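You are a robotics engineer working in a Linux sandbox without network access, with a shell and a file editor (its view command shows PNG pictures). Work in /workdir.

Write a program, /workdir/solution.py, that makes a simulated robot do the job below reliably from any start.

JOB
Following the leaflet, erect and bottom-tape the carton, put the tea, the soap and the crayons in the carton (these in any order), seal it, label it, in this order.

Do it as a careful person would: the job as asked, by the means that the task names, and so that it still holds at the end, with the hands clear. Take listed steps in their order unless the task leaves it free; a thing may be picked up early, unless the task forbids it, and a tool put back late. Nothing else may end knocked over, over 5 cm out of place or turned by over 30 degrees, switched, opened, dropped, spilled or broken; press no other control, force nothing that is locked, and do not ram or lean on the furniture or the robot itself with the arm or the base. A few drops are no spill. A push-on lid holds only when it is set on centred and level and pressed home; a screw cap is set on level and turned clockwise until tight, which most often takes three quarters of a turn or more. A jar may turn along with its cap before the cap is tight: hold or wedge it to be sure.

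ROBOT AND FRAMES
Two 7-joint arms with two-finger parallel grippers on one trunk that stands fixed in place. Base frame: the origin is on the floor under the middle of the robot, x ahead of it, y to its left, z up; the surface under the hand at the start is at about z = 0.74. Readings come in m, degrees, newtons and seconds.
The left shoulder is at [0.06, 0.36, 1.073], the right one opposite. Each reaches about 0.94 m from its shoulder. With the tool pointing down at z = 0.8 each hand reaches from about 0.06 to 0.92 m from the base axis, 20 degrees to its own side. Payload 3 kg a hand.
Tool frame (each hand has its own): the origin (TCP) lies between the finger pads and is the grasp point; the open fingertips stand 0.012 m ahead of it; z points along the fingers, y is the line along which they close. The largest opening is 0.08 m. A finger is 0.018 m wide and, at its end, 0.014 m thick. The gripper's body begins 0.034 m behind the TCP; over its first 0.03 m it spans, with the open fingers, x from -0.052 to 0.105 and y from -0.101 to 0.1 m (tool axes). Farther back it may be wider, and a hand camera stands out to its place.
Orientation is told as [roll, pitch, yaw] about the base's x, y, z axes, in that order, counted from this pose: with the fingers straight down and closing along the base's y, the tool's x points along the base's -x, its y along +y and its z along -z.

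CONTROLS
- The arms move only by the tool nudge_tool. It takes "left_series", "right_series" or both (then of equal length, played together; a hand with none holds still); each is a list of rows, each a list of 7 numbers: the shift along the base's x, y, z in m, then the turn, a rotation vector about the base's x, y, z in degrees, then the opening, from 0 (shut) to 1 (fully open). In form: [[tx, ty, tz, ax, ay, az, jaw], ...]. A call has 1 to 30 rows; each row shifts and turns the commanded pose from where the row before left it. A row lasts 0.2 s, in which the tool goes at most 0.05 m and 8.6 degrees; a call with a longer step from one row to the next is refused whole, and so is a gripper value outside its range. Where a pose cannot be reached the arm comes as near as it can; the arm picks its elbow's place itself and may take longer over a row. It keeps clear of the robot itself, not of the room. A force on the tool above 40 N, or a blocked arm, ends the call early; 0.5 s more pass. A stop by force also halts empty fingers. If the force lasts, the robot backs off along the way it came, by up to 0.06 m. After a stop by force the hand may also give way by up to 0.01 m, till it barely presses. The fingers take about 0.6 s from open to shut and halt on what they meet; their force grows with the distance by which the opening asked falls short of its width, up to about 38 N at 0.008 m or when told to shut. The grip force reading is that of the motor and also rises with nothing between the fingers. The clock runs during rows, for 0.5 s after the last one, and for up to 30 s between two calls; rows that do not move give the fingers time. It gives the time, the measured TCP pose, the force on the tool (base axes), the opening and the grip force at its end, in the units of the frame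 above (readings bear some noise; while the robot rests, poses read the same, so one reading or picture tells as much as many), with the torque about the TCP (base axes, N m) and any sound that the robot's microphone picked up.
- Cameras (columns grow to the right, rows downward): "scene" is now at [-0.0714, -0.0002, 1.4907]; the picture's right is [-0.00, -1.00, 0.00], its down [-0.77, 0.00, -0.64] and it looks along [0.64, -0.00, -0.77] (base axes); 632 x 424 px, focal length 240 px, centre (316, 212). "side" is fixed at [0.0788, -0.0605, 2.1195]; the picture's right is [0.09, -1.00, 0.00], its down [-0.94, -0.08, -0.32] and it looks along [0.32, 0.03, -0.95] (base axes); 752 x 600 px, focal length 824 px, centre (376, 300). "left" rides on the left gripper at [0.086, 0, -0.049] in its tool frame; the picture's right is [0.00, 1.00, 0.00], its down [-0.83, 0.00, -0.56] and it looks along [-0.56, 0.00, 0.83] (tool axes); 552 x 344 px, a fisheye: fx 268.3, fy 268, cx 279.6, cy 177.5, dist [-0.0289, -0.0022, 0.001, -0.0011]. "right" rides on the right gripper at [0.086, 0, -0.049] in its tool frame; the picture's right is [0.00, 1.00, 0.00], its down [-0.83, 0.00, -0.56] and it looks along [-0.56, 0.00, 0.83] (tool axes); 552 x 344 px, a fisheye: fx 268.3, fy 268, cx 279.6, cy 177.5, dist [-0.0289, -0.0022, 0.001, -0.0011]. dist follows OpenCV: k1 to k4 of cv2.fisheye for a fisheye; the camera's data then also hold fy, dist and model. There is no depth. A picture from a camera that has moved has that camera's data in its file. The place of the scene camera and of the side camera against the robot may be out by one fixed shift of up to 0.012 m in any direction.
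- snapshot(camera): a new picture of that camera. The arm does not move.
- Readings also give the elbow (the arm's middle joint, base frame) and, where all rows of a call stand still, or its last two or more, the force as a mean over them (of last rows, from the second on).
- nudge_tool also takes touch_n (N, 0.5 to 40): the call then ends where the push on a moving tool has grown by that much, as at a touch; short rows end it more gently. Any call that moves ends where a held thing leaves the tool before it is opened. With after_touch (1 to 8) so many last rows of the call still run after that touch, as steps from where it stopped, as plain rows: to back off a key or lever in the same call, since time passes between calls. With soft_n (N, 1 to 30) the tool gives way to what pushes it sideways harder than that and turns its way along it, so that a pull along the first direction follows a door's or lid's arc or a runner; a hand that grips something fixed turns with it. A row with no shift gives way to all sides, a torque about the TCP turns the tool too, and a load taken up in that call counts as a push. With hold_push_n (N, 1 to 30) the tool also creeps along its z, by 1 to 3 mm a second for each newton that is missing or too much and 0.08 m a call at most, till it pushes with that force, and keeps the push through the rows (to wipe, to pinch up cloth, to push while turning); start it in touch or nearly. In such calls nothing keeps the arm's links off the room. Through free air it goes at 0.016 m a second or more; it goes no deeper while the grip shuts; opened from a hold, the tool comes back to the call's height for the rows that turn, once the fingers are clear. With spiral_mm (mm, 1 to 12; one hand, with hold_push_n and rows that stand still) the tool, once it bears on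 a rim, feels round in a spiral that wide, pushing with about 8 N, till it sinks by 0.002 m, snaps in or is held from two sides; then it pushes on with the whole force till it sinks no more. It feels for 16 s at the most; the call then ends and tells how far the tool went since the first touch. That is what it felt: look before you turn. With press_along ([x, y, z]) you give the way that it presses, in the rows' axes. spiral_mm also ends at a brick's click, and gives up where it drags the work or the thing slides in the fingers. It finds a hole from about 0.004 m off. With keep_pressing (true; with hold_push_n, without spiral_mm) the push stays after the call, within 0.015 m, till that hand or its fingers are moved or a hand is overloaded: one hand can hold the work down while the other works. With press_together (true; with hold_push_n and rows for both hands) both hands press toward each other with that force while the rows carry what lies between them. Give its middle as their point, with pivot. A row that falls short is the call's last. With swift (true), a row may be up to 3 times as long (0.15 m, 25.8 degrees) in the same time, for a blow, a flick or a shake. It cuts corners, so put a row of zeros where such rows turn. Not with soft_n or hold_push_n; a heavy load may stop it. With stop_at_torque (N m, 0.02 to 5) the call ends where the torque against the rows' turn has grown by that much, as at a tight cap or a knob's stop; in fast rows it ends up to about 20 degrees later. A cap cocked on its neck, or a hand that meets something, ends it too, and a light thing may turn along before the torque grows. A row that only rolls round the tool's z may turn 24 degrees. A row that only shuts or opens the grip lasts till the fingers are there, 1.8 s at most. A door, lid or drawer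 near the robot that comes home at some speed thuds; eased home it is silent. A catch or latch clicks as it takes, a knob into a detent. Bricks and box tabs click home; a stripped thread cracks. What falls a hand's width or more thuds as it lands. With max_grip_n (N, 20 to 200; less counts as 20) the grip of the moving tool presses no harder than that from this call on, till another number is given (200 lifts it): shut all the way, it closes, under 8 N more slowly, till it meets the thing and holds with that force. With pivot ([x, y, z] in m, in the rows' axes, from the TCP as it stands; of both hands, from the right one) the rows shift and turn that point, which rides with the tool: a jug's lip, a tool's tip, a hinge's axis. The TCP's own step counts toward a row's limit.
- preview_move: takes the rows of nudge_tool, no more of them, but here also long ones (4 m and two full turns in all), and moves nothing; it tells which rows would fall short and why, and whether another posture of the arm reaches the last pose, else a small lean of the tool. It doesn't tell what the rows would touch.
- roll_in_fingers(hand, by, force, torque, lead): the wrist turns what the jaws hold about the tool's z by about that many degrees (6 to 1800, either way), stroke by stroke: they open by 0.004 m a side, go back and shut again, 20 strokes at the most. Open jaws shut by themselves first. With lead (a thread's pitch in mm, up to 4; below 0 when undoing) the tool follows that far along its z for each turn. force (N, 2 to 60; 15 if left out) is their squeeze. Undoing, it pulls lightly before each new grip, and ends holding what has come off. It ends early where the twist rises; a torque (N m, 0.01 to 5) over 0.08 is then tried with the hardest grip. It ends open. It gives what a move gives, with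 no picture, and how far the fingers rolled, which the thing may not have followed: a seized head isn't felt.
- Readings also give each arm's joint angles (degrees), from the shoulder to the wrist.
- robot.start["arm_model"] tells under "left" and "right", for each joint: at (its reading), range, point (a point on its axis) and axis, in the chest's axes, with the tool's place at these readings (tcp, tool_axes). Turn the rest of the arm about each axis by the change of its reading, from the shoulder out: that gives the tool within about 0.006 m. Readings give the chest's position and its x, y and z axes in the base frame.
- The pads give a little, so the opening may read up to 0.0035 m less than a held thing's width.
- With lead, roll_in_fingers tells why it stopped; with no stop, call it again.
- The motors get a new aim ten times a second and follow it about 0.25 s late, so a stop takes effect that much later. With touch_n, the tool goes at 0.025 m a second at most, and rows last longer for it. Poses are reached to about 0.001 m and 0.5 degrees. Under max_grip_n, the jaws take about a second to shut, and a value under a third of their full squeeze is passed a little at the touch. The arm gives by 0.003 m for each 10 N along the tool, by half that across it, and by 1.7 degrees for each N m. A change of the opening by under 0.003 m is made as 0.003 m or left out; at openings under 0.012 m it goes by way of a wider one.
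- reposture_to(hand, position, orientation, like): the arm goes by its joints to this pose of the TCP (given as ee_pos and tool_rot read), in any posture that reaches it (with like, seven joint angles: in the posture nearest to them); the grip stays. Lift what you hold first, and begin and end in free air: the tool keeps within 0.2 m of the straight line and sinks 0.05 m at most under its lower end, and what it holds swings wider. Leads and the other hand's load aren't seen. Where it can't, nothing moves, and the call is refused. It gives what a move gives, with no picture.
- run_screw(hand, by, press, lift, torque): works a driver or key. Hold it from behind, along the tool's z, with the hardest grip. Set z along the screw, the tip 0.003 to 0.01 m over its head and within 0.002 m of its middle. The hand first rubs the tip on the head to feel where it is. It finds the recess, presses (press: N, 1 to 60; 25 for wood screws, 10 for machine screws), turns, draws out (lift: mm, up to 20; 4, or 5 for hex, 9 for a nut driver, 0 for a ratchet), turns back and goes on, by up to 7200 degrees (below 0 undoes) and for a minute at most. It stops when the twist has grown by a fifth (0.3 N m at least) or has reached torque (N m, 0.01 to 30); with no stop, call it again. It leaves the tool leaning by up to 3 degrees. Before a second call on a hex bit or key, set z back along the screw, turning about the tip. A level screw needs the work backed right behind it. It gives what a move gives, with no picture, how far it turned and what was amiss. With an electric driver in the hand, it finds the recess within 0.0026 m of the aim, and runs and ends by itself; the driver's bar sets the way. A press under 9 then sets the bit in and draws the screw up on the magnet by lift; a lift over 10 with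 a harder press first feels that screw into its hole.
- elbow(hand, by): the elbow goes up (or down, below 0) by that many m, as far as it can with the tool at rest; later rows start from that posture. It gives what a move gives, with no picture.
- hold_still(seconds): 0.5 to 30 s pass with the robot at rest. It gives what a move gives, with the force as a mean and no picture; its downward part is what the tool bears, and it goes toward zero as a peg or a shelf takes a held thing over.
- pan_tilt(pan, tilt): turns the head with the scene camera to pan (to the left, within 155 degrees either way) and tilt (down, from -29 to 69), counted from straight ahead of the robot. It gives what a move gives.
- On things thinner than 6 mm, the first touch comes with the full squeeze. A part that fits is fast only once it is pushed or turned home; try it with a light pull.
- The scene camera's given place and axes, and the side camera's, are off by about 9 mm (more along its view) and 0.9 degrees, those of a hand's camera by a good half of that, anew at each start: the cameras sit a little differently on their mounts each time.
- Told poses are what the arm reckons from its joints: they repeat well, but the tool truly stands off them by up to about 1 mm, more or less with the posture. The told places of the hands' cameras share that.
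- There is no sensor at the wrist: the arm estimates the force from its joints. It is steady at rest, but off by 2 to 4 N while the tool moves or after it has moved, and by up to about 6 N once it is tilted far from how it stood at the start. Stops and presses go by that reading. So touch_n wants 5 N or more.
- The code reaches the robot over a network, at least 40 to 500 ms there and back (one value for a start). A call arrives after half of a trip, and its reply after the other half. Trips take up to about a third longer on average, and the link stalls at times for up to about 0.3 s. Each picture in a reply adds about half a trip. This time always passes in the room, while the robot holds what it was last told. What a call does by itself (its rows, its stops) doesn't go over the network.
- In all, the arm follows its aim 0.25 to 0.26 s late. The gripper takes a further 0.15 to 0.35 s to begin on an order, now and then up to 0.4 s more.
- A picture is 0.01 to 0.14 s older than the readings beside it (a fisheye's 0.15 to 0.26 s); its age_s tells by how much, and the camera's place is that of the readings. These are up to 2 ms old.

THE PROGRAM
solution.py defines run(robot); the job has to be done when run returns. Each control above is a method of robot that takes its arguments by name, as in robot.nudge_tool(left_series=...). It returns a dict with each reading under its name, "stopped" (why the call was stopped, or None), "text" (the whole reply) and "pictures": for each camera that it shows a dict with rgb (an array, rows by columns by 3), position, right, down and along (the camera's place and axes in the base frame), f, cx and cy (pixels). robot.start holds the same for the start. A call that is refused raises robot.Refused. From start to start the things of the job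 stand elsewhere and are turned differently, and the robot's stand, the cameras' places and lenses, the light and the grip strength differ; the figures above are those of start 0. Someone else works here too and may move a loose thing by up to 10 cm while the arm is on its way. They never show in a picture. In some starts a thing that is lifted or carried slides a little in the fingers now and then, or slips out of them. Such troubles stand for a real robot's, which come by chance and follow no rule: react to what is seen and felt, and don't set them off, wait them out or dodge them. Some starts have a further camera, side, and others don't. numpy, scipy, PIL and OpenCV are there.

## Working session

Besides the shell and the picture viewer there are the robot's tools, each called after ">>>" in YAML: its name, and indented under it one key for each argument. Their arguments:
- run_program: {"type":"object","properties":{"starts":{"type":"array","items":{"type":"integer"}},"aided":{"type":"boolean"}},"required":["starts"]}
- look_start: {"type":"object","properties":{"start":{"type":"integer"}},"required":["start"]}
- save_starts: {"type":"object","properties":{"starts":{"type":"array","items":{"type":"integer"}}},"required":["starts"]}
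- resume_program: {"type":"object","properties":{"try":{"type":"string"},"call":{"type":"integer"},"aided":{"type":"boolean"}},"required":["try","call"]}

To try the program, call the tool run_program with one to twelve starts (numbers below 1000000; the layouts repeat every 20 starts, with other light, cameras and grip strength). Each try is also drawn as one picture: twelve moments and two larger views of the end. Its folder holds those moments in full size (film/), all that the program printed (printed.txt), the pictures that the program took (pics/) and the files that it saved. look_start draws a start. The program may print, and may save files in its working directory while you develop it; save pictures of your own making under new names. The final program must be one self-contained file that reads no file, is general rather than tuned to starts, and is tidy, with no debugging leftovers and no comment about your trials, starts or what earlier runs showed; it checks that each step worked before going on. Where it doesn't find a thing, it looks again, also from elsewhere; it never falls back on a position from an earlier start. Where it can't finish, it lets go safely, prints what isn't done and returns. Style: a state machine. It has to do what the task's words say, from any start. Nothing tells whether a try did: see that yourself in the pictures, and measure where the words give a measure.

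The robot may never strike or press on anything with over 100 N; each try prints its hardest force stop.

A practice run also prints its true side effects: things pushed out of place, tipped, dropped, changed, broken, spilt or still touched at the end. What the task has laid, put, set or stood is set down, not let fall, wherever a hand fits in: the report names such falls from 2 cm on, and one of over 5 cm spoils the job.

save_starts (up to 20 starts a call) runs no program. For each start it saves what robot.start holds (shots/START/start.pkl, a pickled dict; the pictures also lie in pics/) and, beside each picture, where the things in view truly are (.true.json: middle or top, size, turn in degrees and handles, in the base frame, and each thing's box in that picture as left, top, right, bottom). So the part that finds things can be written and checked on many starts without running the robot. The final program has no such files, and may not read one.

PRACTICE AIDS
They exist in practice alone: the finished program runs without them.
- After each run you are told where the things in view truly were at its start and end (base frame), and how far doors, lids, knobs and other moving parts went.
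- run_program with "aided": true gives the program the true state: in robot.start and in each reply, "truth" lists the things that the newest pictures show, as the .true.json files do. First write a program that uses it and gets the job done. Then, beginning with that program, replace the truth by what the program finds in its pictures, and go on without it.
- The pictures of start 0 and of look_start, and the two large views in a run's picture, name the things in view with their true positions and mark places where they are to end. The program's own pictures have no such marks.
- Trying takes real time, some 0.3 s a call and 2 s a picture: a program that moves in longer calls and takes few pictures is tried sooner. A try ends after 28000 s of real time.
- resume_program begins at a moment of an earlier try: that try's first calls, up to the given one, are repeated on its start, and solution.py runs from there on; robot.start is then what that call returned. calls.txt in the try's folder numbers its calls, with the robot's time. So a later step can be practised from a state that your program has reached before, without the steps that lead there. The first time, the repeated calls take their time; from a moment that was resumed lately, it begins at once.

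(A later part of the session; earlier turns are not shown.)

```bash
cd /workdir; ls runs/002_start10 runs/002_start10/*/; head -c 9000 runs/002_start10/printed.txt | tail -c 3000; head -c 1500 runs/002_start10/printed.txt; head -5 runs/002_start10/calls.txt | cut -c1-300
cat > dev/mont.py <<'EOF'
import sys,glob
from PIL import Image, ImageDraw
# usage: mont.py cols scale files...
cols=int(sys.argv[1]); sc=float(sys.argv[2]); fs=sys.argv[3:]
ims=[Image.open(f).convert('RGB') for f in fs]
ims=[i.resize((int(i.width*sc),int(i.height*sc)),Image.LANCZOS) for i in ims]
w=max(i.width for i in ims); h=max(i.height for i in ims)
W=Image.new('RGB',(w*cols,h*((len(ims)+cols-1)//cols)))
for k,i in enumerate(ims):
    ImageDraw.Draw(i).text((3,3),'/'.join(fs[k].split('/')[-3:]),fill=(255,255,0))
    W.paste(i,((k%cols)*w,(k//cols)*h))
W.save('/tmp/a.png')
EOF
python3 dev/mont.py 3 1.1 runs/002_start10/pics/0[0-9][1-9]*.png runs/002_start10/pics/0[1-9]0*.png
```

```text
runs/002_start10:
calls.txt
film
film.png
pics
printed.txt
solution.py

runs/002_start10/film/:
00_0s.png
01_5s.png
02_11s.png
03_11s.png
04_17s.png
05_23s.png
06_29s.png
07_34s.png
08_40s.png
09_40s.png
10_44s.png
11_44s.png

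runs/002_start10/pics/:
000_left.json
000_left.png
000_right.json
000_right.png
000_scene.json
000_scene.png
000_side.json
000_side.png
002_left.json
002_left.png
004_left.json
004_left.png
007_left.json
007_left.png
009_left.json
009_left.png
011_left.json
011_left.png
016_left.json
016_left.png
022_left.json
022_left.png
024_right.json
024_right.png
026_right.json
026_right.png
029_right.json
029_right.png
034_right.json
034_right.png
039_left.json
039_left.png
041_left.json
041_left.png
043_left.json
043_left.png
044_scene.json
044_scene.png
_torque: [0.13, -0.12, -0.03]
left_width: 0.0799
left_grasp_force: 0.0
left_joint angles: [-4.8, 44.8, -3.7, 68.7, -1.8, 100.2, -8.1]
left_elbow: [0.3401, 0.3888, 1.2391]
right_ee_pos: [0.5814, -0.2141, 1.06]
right_tool_rot: [0.0, 0.0, 0.1]
right_wrist_force: [0.2, -0.2, 0.2]
right_ft_torque: [0.17, -0.04, -0.05]
right_width: 0.0799
right_grasp_force: 0.0
right_joint angles: [11.4, -0.3, 4.3, 120.7, 0.0, 59.6, 15.6]
right_elbow: [0.138, -0.3381, 1.389]
left joints allow a turn about the tool's z of: [220.0, -140.0]
chest position: [-0.0003, -0.0004, 1.0729]
chest axes: [[1.0, 0.0, 0.0005], [0.0, 1.0, 0.0004], [-0.0005, -0.0004, 1.0]]
head pan, tilt: [1.7, 49.2] dict_keys(['stopped', 'text', 'time_s', 'left_ee_pos', 'left_tool_rot', 'left_wrist_force', 'left_ft_torque', 'left_width', 'left_grasp_force', 'left_joint angles', 'left_elbow', 'right_ee_pos', 'right_tool_rot', 'right_wrist_force', 'right_ft_torque', 'right_width', 'right_grasp_force', 'right_joint angles', 'right_elbow', "left joints allow a turn about the tool's z of", 'chest position', 'chest axes', 'head pan, tilt', 'truth', 'pictures']) dict_keys([]) 0.9504079818725586
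taken dict_keys(['stopped', 'text', 'taken', 'truth', 'pictures']) 2.5244648456573486
left err [-0.0383  0.0044  0.0287] 0.2 [-5.4, 70.6, -3.1, 28.8, -1.1, 114.5, -7.4]
left err [ 0.0003 -0.0005 -0.0005] 0.2 [11.5, 72.1, -15.4, 37.1, -13.5, 102.4, 29.2]
left err [-0.0005  0.0004 -0.0006] 0.3 [23.1, 35.8, -24.6, 100.4, -2.7, 47.3, 94.4]
left err [0.0013 0.0004 0.001 ] 0.5 [16.2, 41.8, -12.5, 98.9, 12.1, 40.6, 87.4]
left err [-0.0006 -0.001  -0.0003] 0.2 [17.6, 31.6, -14.5, 99.6, 9.9, 50.1, 89.0]
left err [-0.0003  0.0013  0.0002] 0.2 [25.2, 58.6, -43.4, 64.9, 38.6, 69.9, 118.9]
left err [ 0.0002 -0.0013  0.0001] 0.1 [23.1, 66.6, -39.0, 63.8, 40.7, 62.2, 118.6]
left err [-0.0003  0.0002  0.    ] 0.5 [25.0, 58.9, -43.3, 64.2, 38.6, 70.6, 118.6]
left err [-0.0005  0.0004 -0.0003] 0.1 [14.1, 34.3, -25.7, 98.2, 18.1, 51.6, -18.9]
left err [ 0.      0.0004 -0.0002] 0.5 [-7.2, 39.7, -11.7, 92.1, 9.2, 49.1, -102.1]
right err [-0.0002 -0.0001 -0.0007] 0.1 [7.4, 57.0, 2.7, 51.1, 3.2, 105.7, 9.6]
right err [-0.0001  0.0003  0.0006] 0.2 [12.2, 18.1, 1.6, 137.4, -1.0, 24.2, 14.5]
right err [ 0.0006 -0.0003 -0.0001] 0.3 [29.2, 25.9, -16.0, 144.3, -11.1, -8.6, 27.3]
right err [-0.0003  0.0001  0.0002] 0.2 [13.4, 5.8, 0.5, 137.2, -0.3, 36.8, 14.1]
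right err [-0.0003 -0.0001  0.0001] 0.1 [-5.8, 20.9, 5.0, 114.9, -2.7, 44.4, -89.2]
right err [0.0005 0.0006 0.0007] 0.1 [-5.2, 34.6, 4.2, 114.0, -4.7, 31.6, -87.6]
right err [-0.0005  0.     -0.0013] 0.1 [-7.2, 12.9, 6.7, 110.5, -1.9, 56.7, -89.6]
left err [-0.0002  0.0008 -0.0009] 0.4 [26.1, 21.7, -23.3, 102.0, 9.6, 58.4, -0.4]
left err [-0.0003 -0.0004  0.    ] 0.3 [38.1, 23.6, -25.7, 111.1, 5.5, 18.5, 11.8]
left err [0.0011 0.0003 0.0005] 0.5 [47.1, -6.7, -24.7, 155.5, -6.1, 30.4, 28.0]
left err [-0.0013  0.     -0.0009] 0.6 [37.7, 20.0, -17.2, 148.7, 28.0, 13.7, -5.9]
36.41008114814758
dict_keys(['stopped', 'text', 'time_s', 'left_ee_pos', 'left_tool_rot', 'left_wrist_force', 'left_ft_torque', 'left_width', 'left_grasp_force', 'left_joint angles', 'left_elbow', 'right_ee_pos', 'right_tool_rot', 'right_wrist_force', 'right_ft_torque', 'right_width', 'right_grasp_force', 'right_joint angles', 'right_elbow', 'chest position', 'chest axes', 'head pan, tilt', 'truth', 'pictures', 'arm_model'])
['Refused', '__class__', '__delattr__', '__dict__', '__dir__', '__doc__', '__eq__', '__firstlineno__', '__format__', '__ge__', '__getattr__', '__getattribute__', '__getstate__', '__gt__', '__hash__', '__init__', '__init_subclass__', '__le__', '__lt__', '__module__', '__ne__', '__new__', '__reduce__', '__reduce_ex__', '__repr__', '__setattr__', '__sizeof__', '__static_attributes__', '__str__', '__subclasshook__', '__weakref__', '_answer', '_n', 'start']
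[{'name': 'tea', 'centre': [0.734, -0.096, 0.77], 'size': [0.05, 0.075, 0.06], 'yaw': 19.0, 'tilt': 0, 'foot_top_z': [0.74, 0.8]}, {'name': 'carton inside', 'top': [0.594, 0.245, 0.813], 'size': [0.188, 0.128], 'yaw': -88.0}, {'name': 'soap', 'centre': [0.515, -0.2, 0.757], 'size': [0.052, 0.085, 0.034], 'yaw': -90.0, 'tilt': 0, 'foot_top_z': [0.74, 0.774]}, {'name': 'crayons', 'centre': [0.497, -0.355, 0.754], 'size': [0.048, 0.1, 0.028], 'yaw': -38.0, 'tilt': 0, 'foot_top_z': [0.74, 0.768]}, {'name': 'return waybill', 'centre': [0.665, -0.24, 0.815], 'size': [0.066, 0.113, 0.0], 'yaw': -90.0, 'tilt': 0, 'foot_top_z': [0.811 1.8 s nudge_tool
2 1.9 s snapshot
3 3.4 s nudge_tool
4 3.5 s snapshot
5 5.4 s nudge_toolTraceback (most recent call last):
  File "/workdir/dev/mont.py", line 5, in <module>
    ims=[Image.open(f).convert('RGB') for f in fs]
         ~~~~~~~~~~^^^
    fp = builtins.open(filename, "rb")
FileNotFoundError: [Errno 2] No such file or directory: 'runs/002_start10/pics/0[1-9]0*.png'
```

View /tmp/a.png

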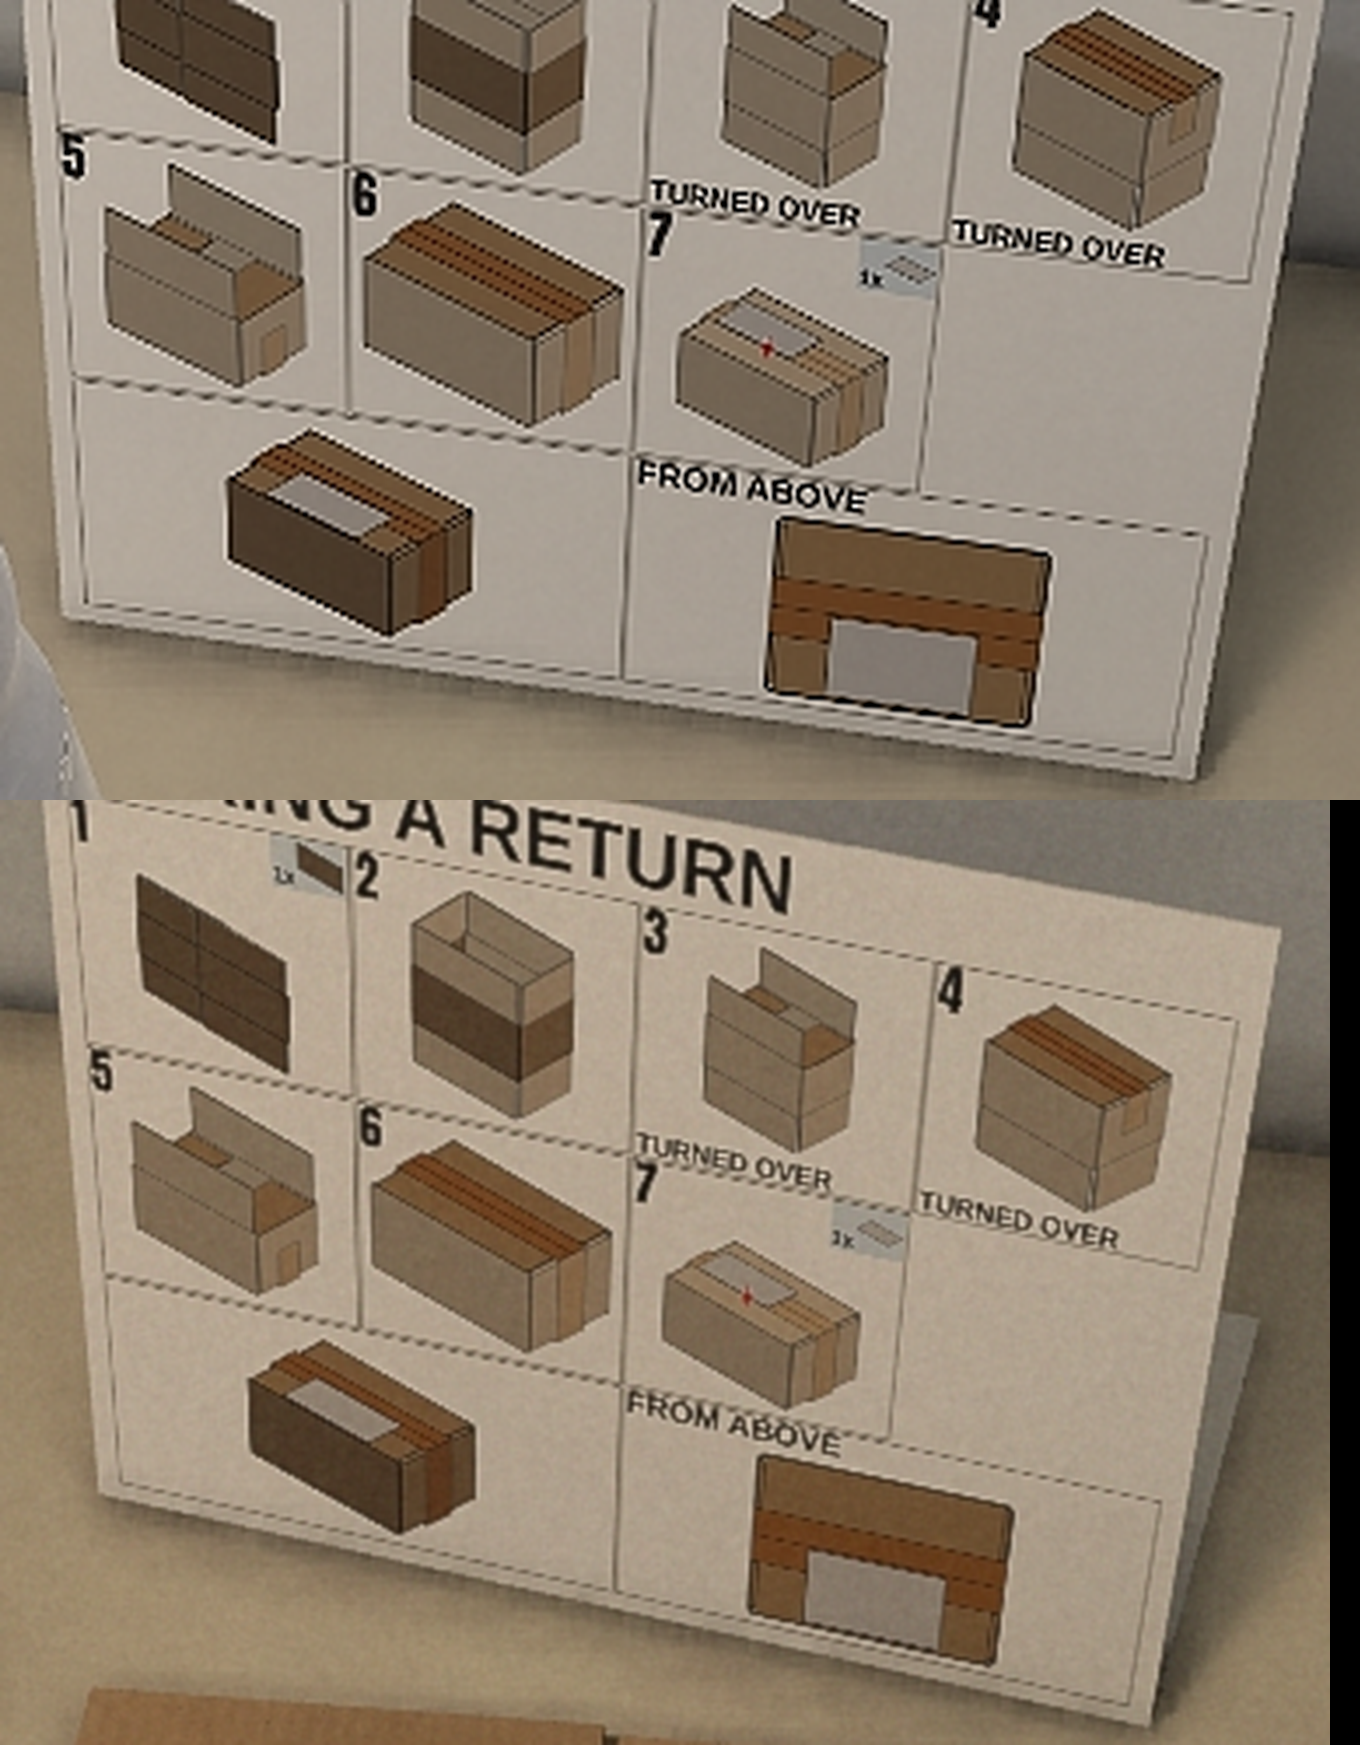

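View /workdir/runs/002_start10/film.png

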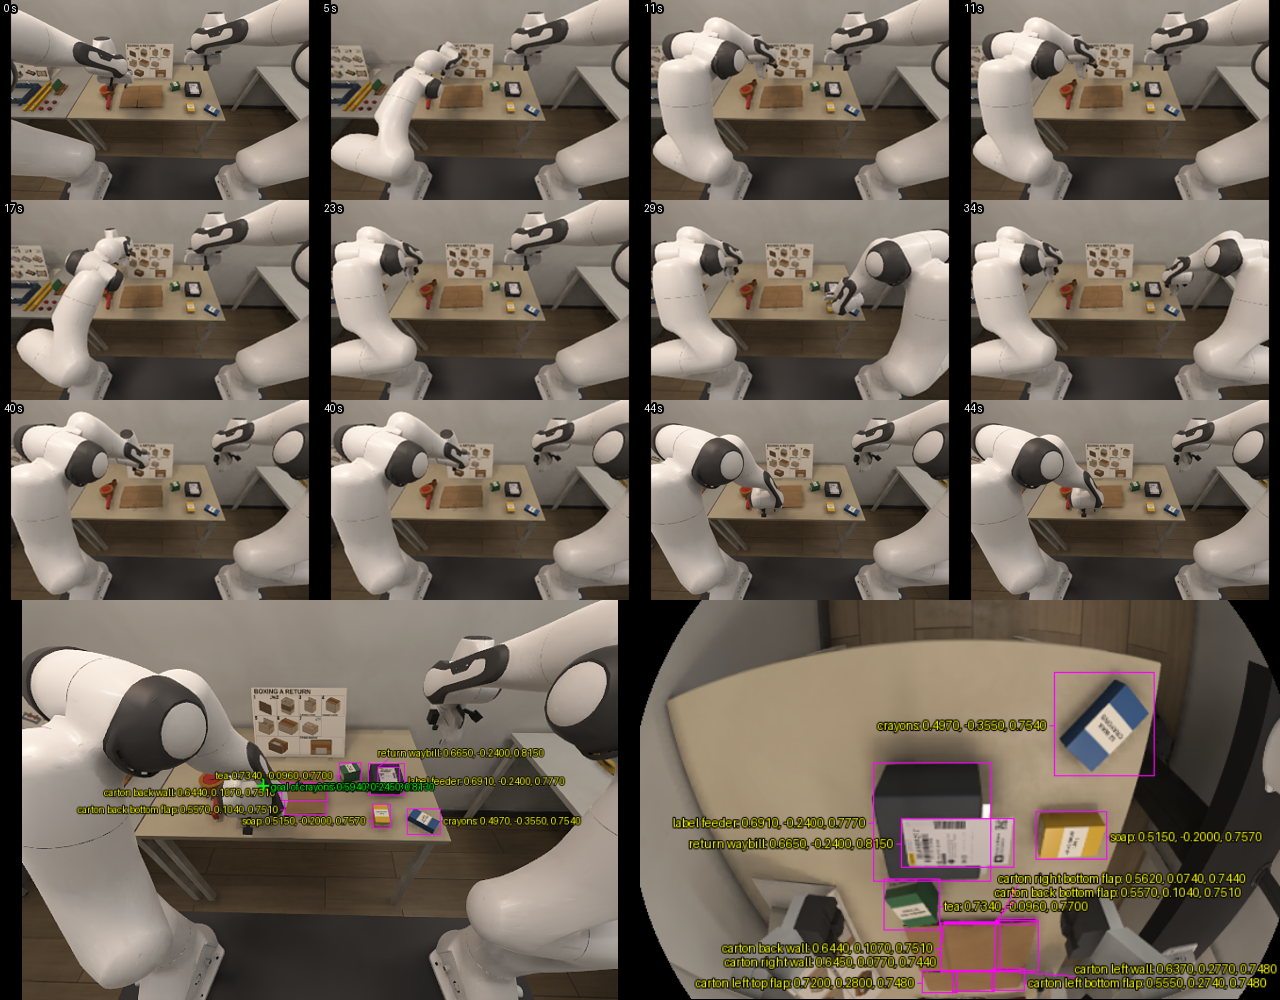

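```bash
cd /workdir; python3 dev/mont.py 3 1.1 runs/002_start10/pics/0[0-9][1-9]*t.png
```

```text
(no output)
```

View /tmp/a.png

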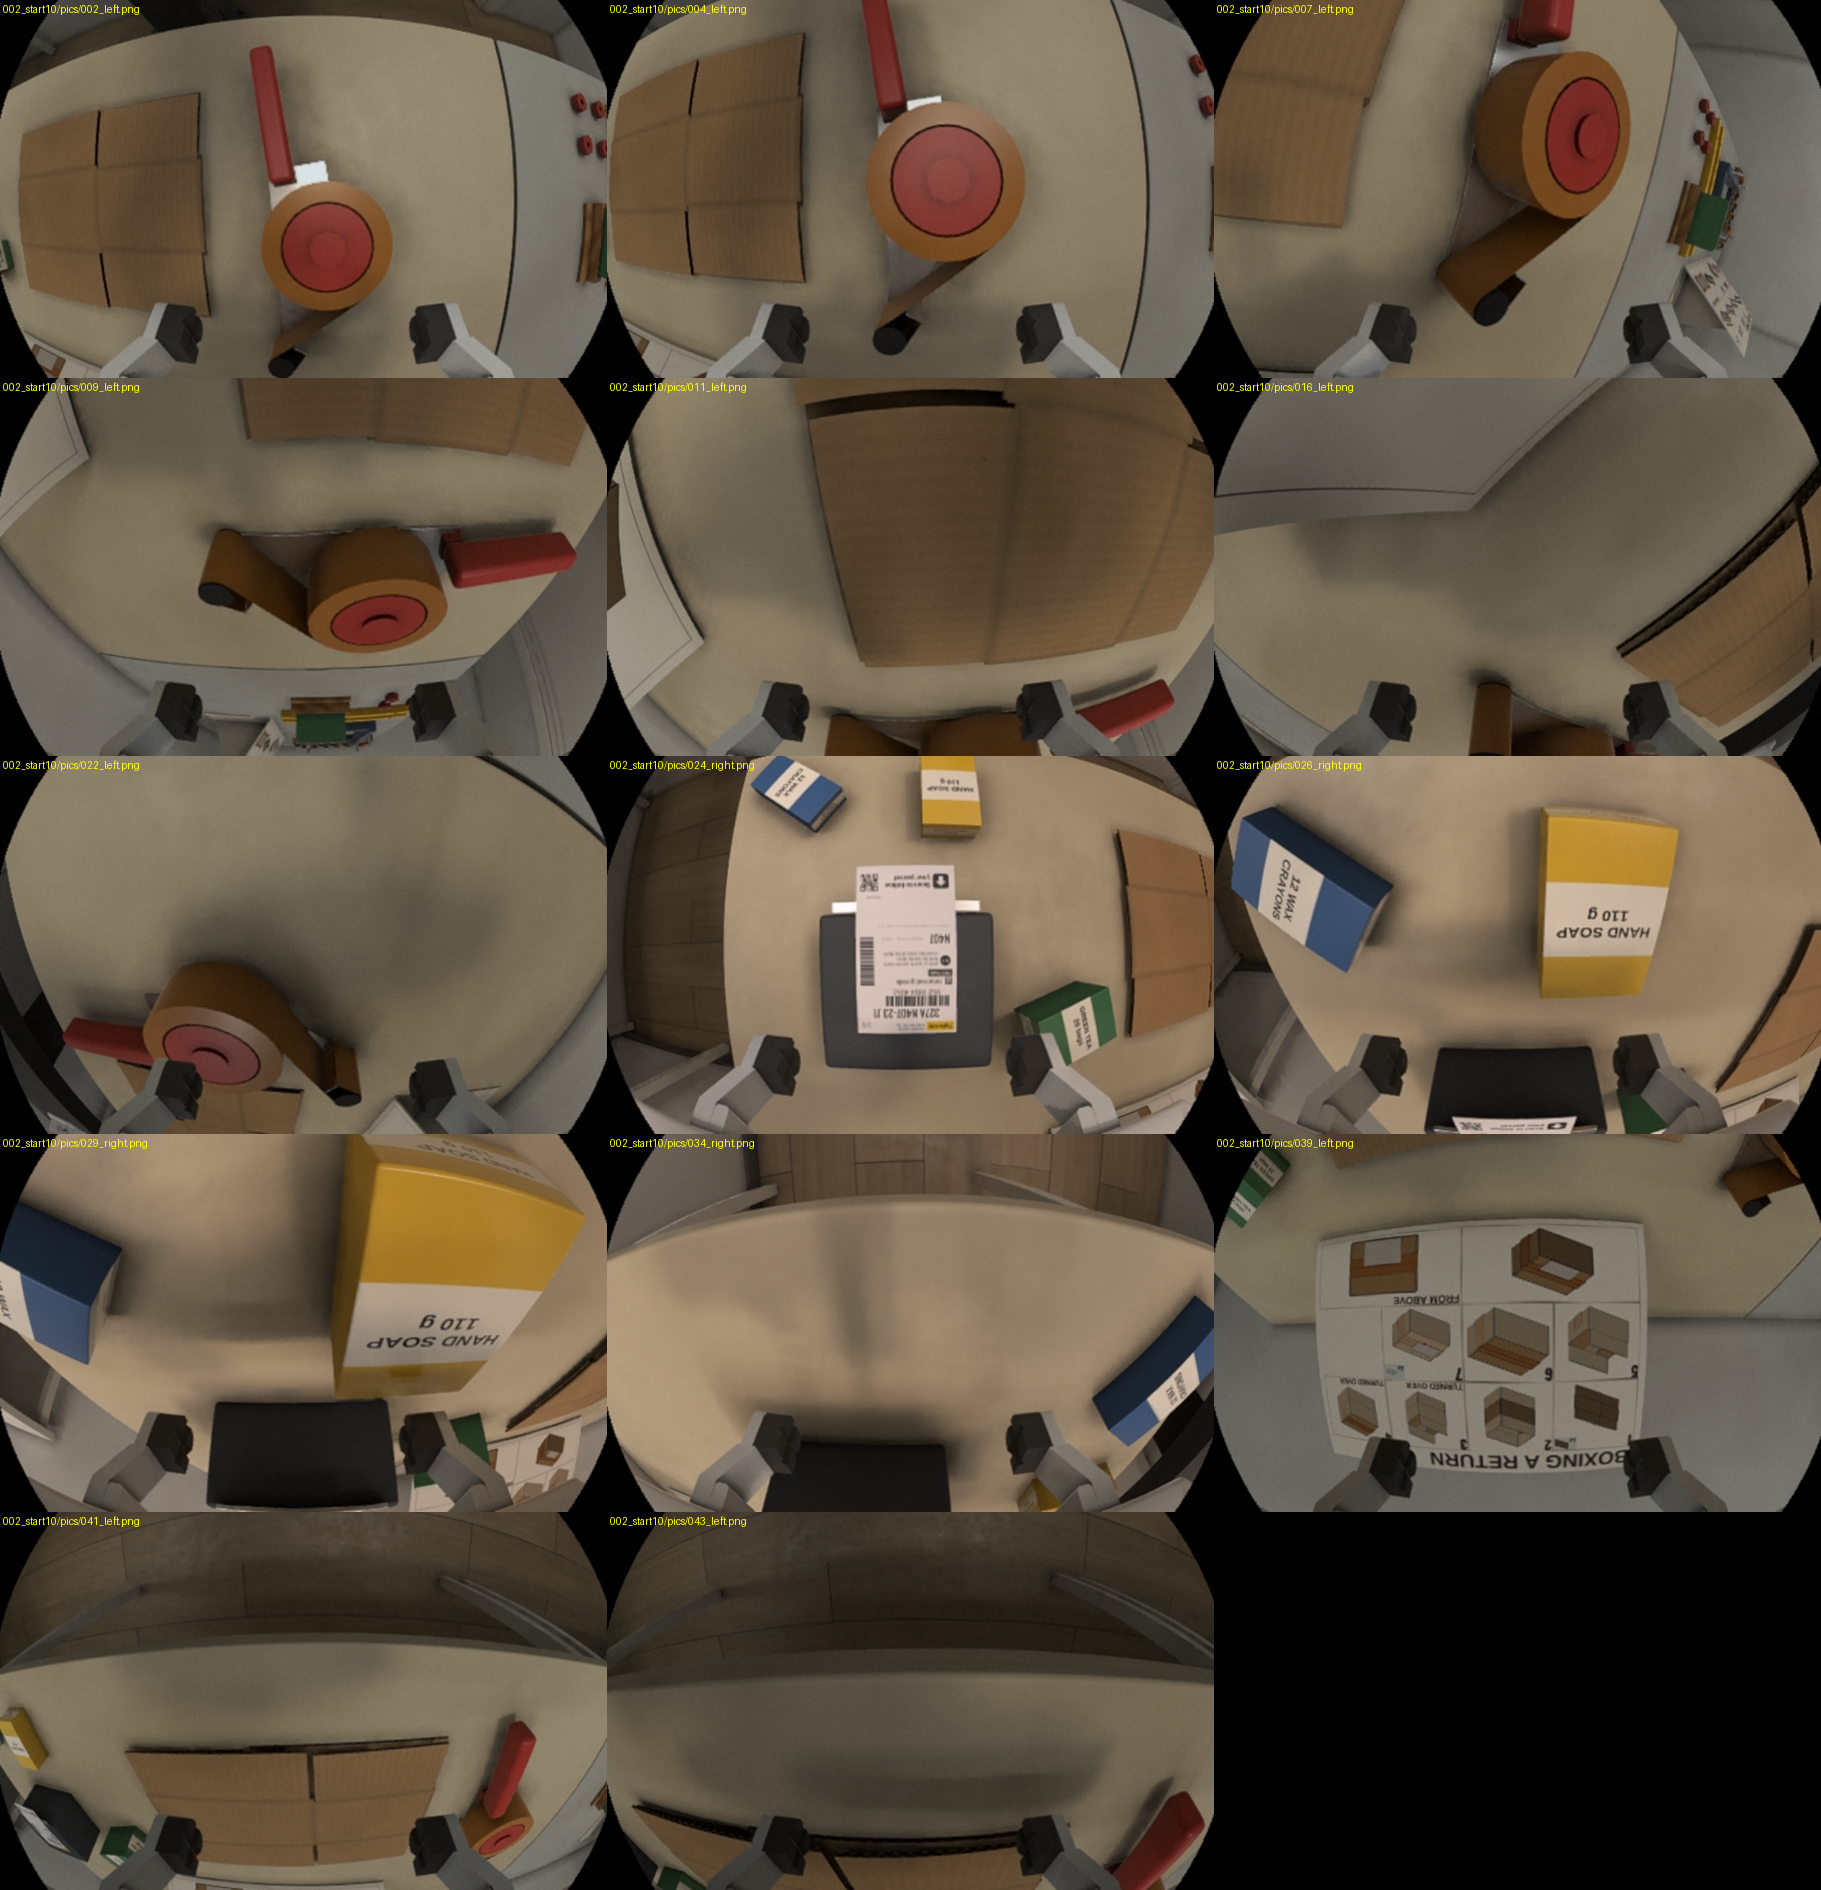

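```bash
cd /workdir; cat > dev/cam.py <<'EOF'
import numpy as np, cv2, json
from PIL import Image
def load(f):
    f=f.replace('.png','')
    p=json.load(open(f+'.json')); p={k:(np.array(v) if isinstance(v,list) else v) for k,v in p.items()}
    p['rgb']=np.array(Image.open(f+'.png').convert('RGB')); return p
def project(p,X):
    d=np.asarray(X,float)-p['position']; x,y,z=d@p['right'],d@p['down'],d@p['along']
    if p.get('model')=='fisheye':
        r=np.hypot(x,y)+1e-12; t=np.arctan2(r,z); k=p['dist']; td=t*(1+k[0]*t**2+k[1]*t**4+k[2]*t**6+k[3]*t**8)
        return np.stack([p['cx']+p['f']*td*x/r,p['cy']+p['fy']*td*y/r],-1)
    return np.stack([p['cx']+p['f']*x/z,p['cy']+p.get('fy',p['f'])*y/z],-1)
def ray(p,uv):
    uv=np.asarray(uv,float); x=(uv[...,0]-p['cx'])/p['f']; y=(uv[...,1]-p['cy'])/p.get('fy',p['f'])
    if p.get('model')=='fisheye':
        td=np.hypot(x,y)+1e-12; t=td.copy(); k=p['dist']
        for _ in range(10): t=td/(1+k[0]*t**2+k[1]*t**4+k[2]*t**6+k[3]*t**8)
        v=np.stack([np.sin(t)*x/td,np.sin(t)*y/td,np.cos(t)],-1)
    else: v=np.stack([x,y,np.ones_like(x)],-1); v/=np.linalg.norm(v,axis=-1,keepdims=True)
    return v@np.stack([p['right'],p['down'],p['along']])
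def ortho(p,o,ex,ey,xr,yr,res,grid=0.01):
    xs=np.arange(*xr,res); ys=np.arange(yr[1],yr[0],-res)
    X=np.array(o)+xs[None,:,None]*np.array(ex)+ys[:,None,None]*np.array(ey)
    uv=project(p,X).astype(np.float32); im=cv2.remap(p['rgb'],uv[...,0],uv[...,1],cv2.INTER_CUBIC)
    im=(255*(im/255.)**0.6).astype(np.uint8)
    if grid:
        for gx in np.arange(np.ceil(xr[0]/grid),xr[1]/grid):
            cv2.putText(im,str(int(round(gx*grid*100))),(int((gx*grid-xr[0])/res)-5,10),0,0.35,(255,255,0))
            for gy in np.arange(np.ceil(yr[0]/grid),yr[1]/grid):
                cv2.circle(im,(int((gx*grid-xr[0])/res),int((yr[1]-gy*grid)/res)),1,(0,255,255),-1)
        for gy in np.arange(np.ceil(yr[0]/grid),yr[1]/grid): cv2.putText(im,str(int(round(gy*grid*100))),(0,int((yr[1]-gy*grid)/res)+4),0,0.35,(255,255,0))
    return im
def tri(obs):
    A=np.zeros((3,3)); b=np.zeros(3)
    for p,uv in obs:
        d=ray(p,uv); M=np.eye(3)-np.outer(d,d); A+=M; b+=M@p['position']
    return np.linalg.solve(A,b)
def show(ims,cols=1):
    w=max(i.shape[1] for i in ims); h=max(i.shape[0] for i in ims)
    W=np.zeros((h*((len(ims)+cols-1)//cols),w*cols,3),np.uint8)
    for k,i in enumerate(ims): W[(k//cols)*h:(k//cols)*h+i.shape[0],(k%cols)*w:(k%cols)*w+i.shape[1]]=i if i.ndim==3 else i[...,None]
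    Image.fromarray(W).save('/tmp/a.png')
def crop(p,u,v,r,s):
    im=p['rgb'][max(0,v-r):v+r,max(0,u-r):u+r]; im=(255*(im/255.)**0.5).astype(np.uint8)
    return cv2.resize(im,None,fx=s,fy=s,interpolation=cv2.INTER_CUBIC)
EOF
cd dev; python3 -c "
from cam import *
d='../runs/002_start10/pics/'
a=np.radians(10); ex=[np.cos(a),np.sin(a),0]; ey=[-np.sin(a),np.cos(a),0]
p=load(d+'004_left'); q=load(d+'002_left')
i1=ortho(p,[0.634,0.454,0.794],ex,ey,(-0.17,0.18),(-0.075,0.075),0.0003)
i2=ortho(q,[0.634,0.454,0.782],ex,ey,(-0.17,0.18),(-0.075,0.075),0.0003)
c=np.hstack([crop(load(d+'007_left'),245,250,48,4),crop(load(d+'009_left'),210,175,48,4),crop(load(d+'022_left'),300,280,48,4)])
show([i1,i2,c])
"
```

```text
(no output)
```

View /tmp/a.png

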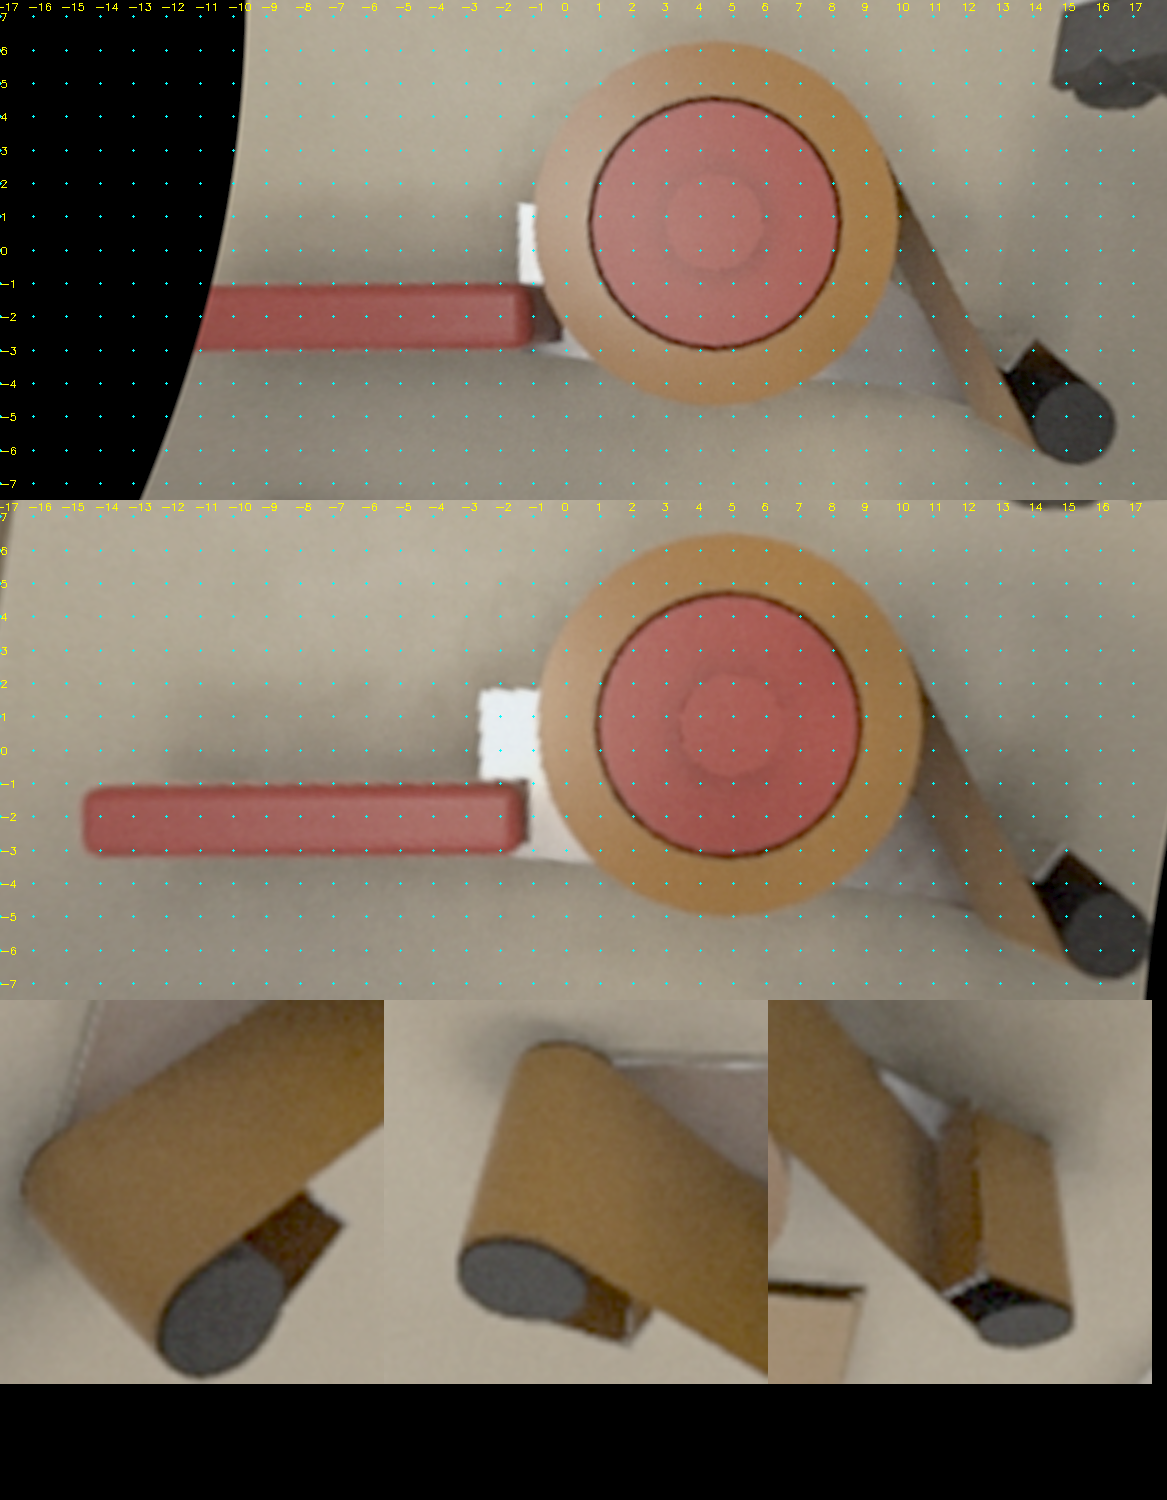

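```bash
cd /workdir/dev && cat > base1.py <<'EOF'
import numpy as np, cv2, pickle
from scipy.spatial.transform import Rotation as Rot
np.set_printoptions(precision=4, suppress=True, linewidth=200)
R0 = np.diag([-1.0, 1.0, -1.0])
UP = np.array([0, 0, 1.0])
HANDS = ('left', 'right')
def V(*a): return np.array(a, float)
def rpy(r, p, y): return Rot.from_euler('xyz', [r, p, y], degrees=True).as_matrix() @ R0
def rot(axis, deg): return Rot.from_rotvec(unit(axis) * np.radians(deg)).as_matrix()
def unit(v):
    v = np.asarray(v, float); return v / np.linalg.norm(v)
def tool(z, x):
    z = unit(z); x = np.array(x, float); x = unit(x - z * (x @ z)); return np.stack([x, np.cross(z, x), z], 1)
def sind(a): return np.sin(np.radians(a))
def cosd(a): return np.cos(np.radians(a))
CAM_P = np.array([0.086, 0, -0.049]); CAM_R = np.array([[0, 1, 0], [-0.827, 0, -0.562], [-0.562, 0, 0.827]]).T
def look_pose(eye, target, down):
    al = unit(np.array(target) - eye); d = np.array(down, float); d = unit(d - al * (d @ al)); r = np.cross(d, al)
    R = np.stack([r, d, al], 1) @ CAM_R.T
    R = Rot.from_matrix(R).as_matrix()
    return np.array(eye) - R @ CAM_P, R
class Bot:
    def __init__(s, robot):
        s.r = robot; s.last = robot.start; s.T = {}; s.n = 0
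        s.jaw = {h: min(1, robot.start[h + '_width'] / 0.08) if robot.start[h + '_grasp_force'] < 5 else 0.0 for h in HANDS}
        s.cmd = {h: s.pose(h) for h in HANDS}
        s.note(robot.start)
    def note(s, r):
        for t in r.get('truth') or []: s.T[t['name']] = t
    def pose(s, h): return np.array(s.last[h + '_ee_pos']), rpy(*s.last[h + '_tool_rot'])
    def force(s, h): return np.array(s.last[h + '_wrist_force'])
    def snap(s, c):
        r = s.r.snapshot(camera=c); s.n += 1; s.note(r); return r['pictures'][c]
    def call(s, name, **kw):
        s.last = getattr(s.r, name)(**kw); s.n += 1; s.note(s.last); return s.last
    def go(s, left=None, right=None, step=0.045, astep=8, **kw):
        """left/right: list of (p, R, jaw) waypoints, same length"""
        W = {h: w for h, w in (('left', left), ('right', right)) if w is not None}
        rows = {h: [] for h in W}
        for i in range(len(next(iter(W.values())))):
            D = {}; n = 1
            for h in W:
                p, R, j = (list(W[h][i]) + [None, None])[:3]
                p0, Ra = s.cmd[h]
                p = p0 if p is None else np.array(p, float); R = Ra if R is None else R
                if j is not None: s.jaw[h] = j
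                d = p - p0; rv = Rot.from_matrix(R @ Ra.T).as_rotvec(degrees=True)
                n = int(max(n, np.ceil(np.linalg.norm(d) / step), np.ceil(np.linalg.norm(rv) / astep)))
                D[h] = d, rv; s.cmd[h] = p, R
            for h in W: rows[h] += [[*map(float, D[h][0] / n), *map(float, D[h][1] / n), float(s.jaw[h])]] * n
        N = len(rows[h])
        for k in range(0, N, 30):
            s.call('nudge_tool', **{h + '_series': rows[h][k:k + 30] for h in W}, **kw)
            extra = [l for l in s.last['text'].split('\n') if not l.startswith(('left', 'right', 'chest', 'head', 'time'))]
            if extra: print('  #', s.n, extra)
            if s.last['stopped']:
                print('  STOP', s.n, s.last['stopped'])
                for h in W: s.cmd[h] = s.pose(h)
                return False
        return True
    def move(s, h, p=None, R=None, jaw=None, **kw): return s.go(**{h: [(p, R, jaw)]}, **kw)
    def rep(s, tag='', hands=HANDS):
        o = f'{s.n} {tag}'
        for h in hands:
            p, R = s.pose(h)
            o += f" | {h[0]} {p} e{np.round((p - s.cmd[h][0]) * 1000, 1)} F{s.force(h)} w{s.last[h + '_width']}"
        print(o)
    def carton(s, tag=''):
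        ab = lambda n: ''.join(w[0] for w in n.split()[1:3])
        print('   ', tag, ' '.join(f"{ab(n)}={t['now']:.0f}" for n, t in sorted(s.T.items(), key=lambda q: q[0].split()[2:3]) if 'now' in t), s.T['carton inside'].get('top'), s.T['carton inside'].get('yaw'))
EOF
cat > e2.py <<'EOF'
def run(robot):
    b = Bot(robot)
    # look at the right hand with the left camera
    b.go(left=[([0.5, 0.3, 1.05], rpy(0, 0, -90), 1)], right=[([0.55, -0.03, 0.85], rpy(0, 0, 0), 0)])
    t = V(0.53, -0.03, 0.9)
    b.move('left', *look_pose(t + [0, 0.27, 0.02], t, [0, 0, 1])); b.snap('left'); b.rep()
    b.move('right', R=rpy(0, 0, 90)); b.snap('left'); b.rep()
    b.move('right', jaw=1); b.snap('left'); b.rep()
    b.go(left=[([0.5, 0.45, 1.05], rpy(0, 0, 0), 0)], right=[([0.55, -0.2, 1.0], rpy(0, 0, 0), 0)])
    b.snap('side'); b.snap('scene')
    c = V(0.639, 0.247, 0.742); ex = V(cosd(-88), sind(-88), 0)
    L = c - ex * 0.10; Rr = c + ex * 0.24
    RL = rpy(0, 0, 92); RR = rpy(0, 0, -88)
    z = 0.74 + 0.012 + 0.002 - 0.742
    b.go(left=[(L - ex * 0.02 + UP * 0.1, RL)], right=[(Rr + ex * 0.02 + UP * 0.1, RR)]); b.rep()
    b.go(left=[(L - ex * 0.02 + UP * 0.025, RL)], right=[(Rr + ex * 0.02 + UP * 0.025, RR)]); b.rep()
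    b.snap('left'); b.snap('right')
    b.move('left', L - ex * 0.02 + UP * 0.0, touch_n=6, step=0.003); b.rep('touch')
    b.move('left'); b.rep('still')
    b.move('left', b.cmd['left'][0] - UP * 0.003); b.rep('down')
    b.move('left'); b.rep('still')
    b.move('left'); b.rep('still')
    b.go(left=[(L - ex * 0.02 + UP * z, RL)], right=[(Rr + ex * 0.02 + UP * z, RR)]); b.rep()
    for d in (0.013, 0.011, 0.010, 0.009, 0.008, 0.007, 0.006, 0.005, 0.004):
        ok = b.go(left=[(L - ex * d + UP * z, RL)], right=[(Rr + ex * d + UP * z, RR)]); b.rep(d); b.carton()
        if abs(b.force('right')[1]) > 12: break
    for k in range(10):
        b.move('right', b.cmd['right'][0] + UP * 0.003 - ex * 0.0005); b.rep(); b.carton()
    b.snap('scene'); b.snap('right'); b.carton()
EOF
cat base1.py e2.py > ../solution.py
```

```text
(no output)
```

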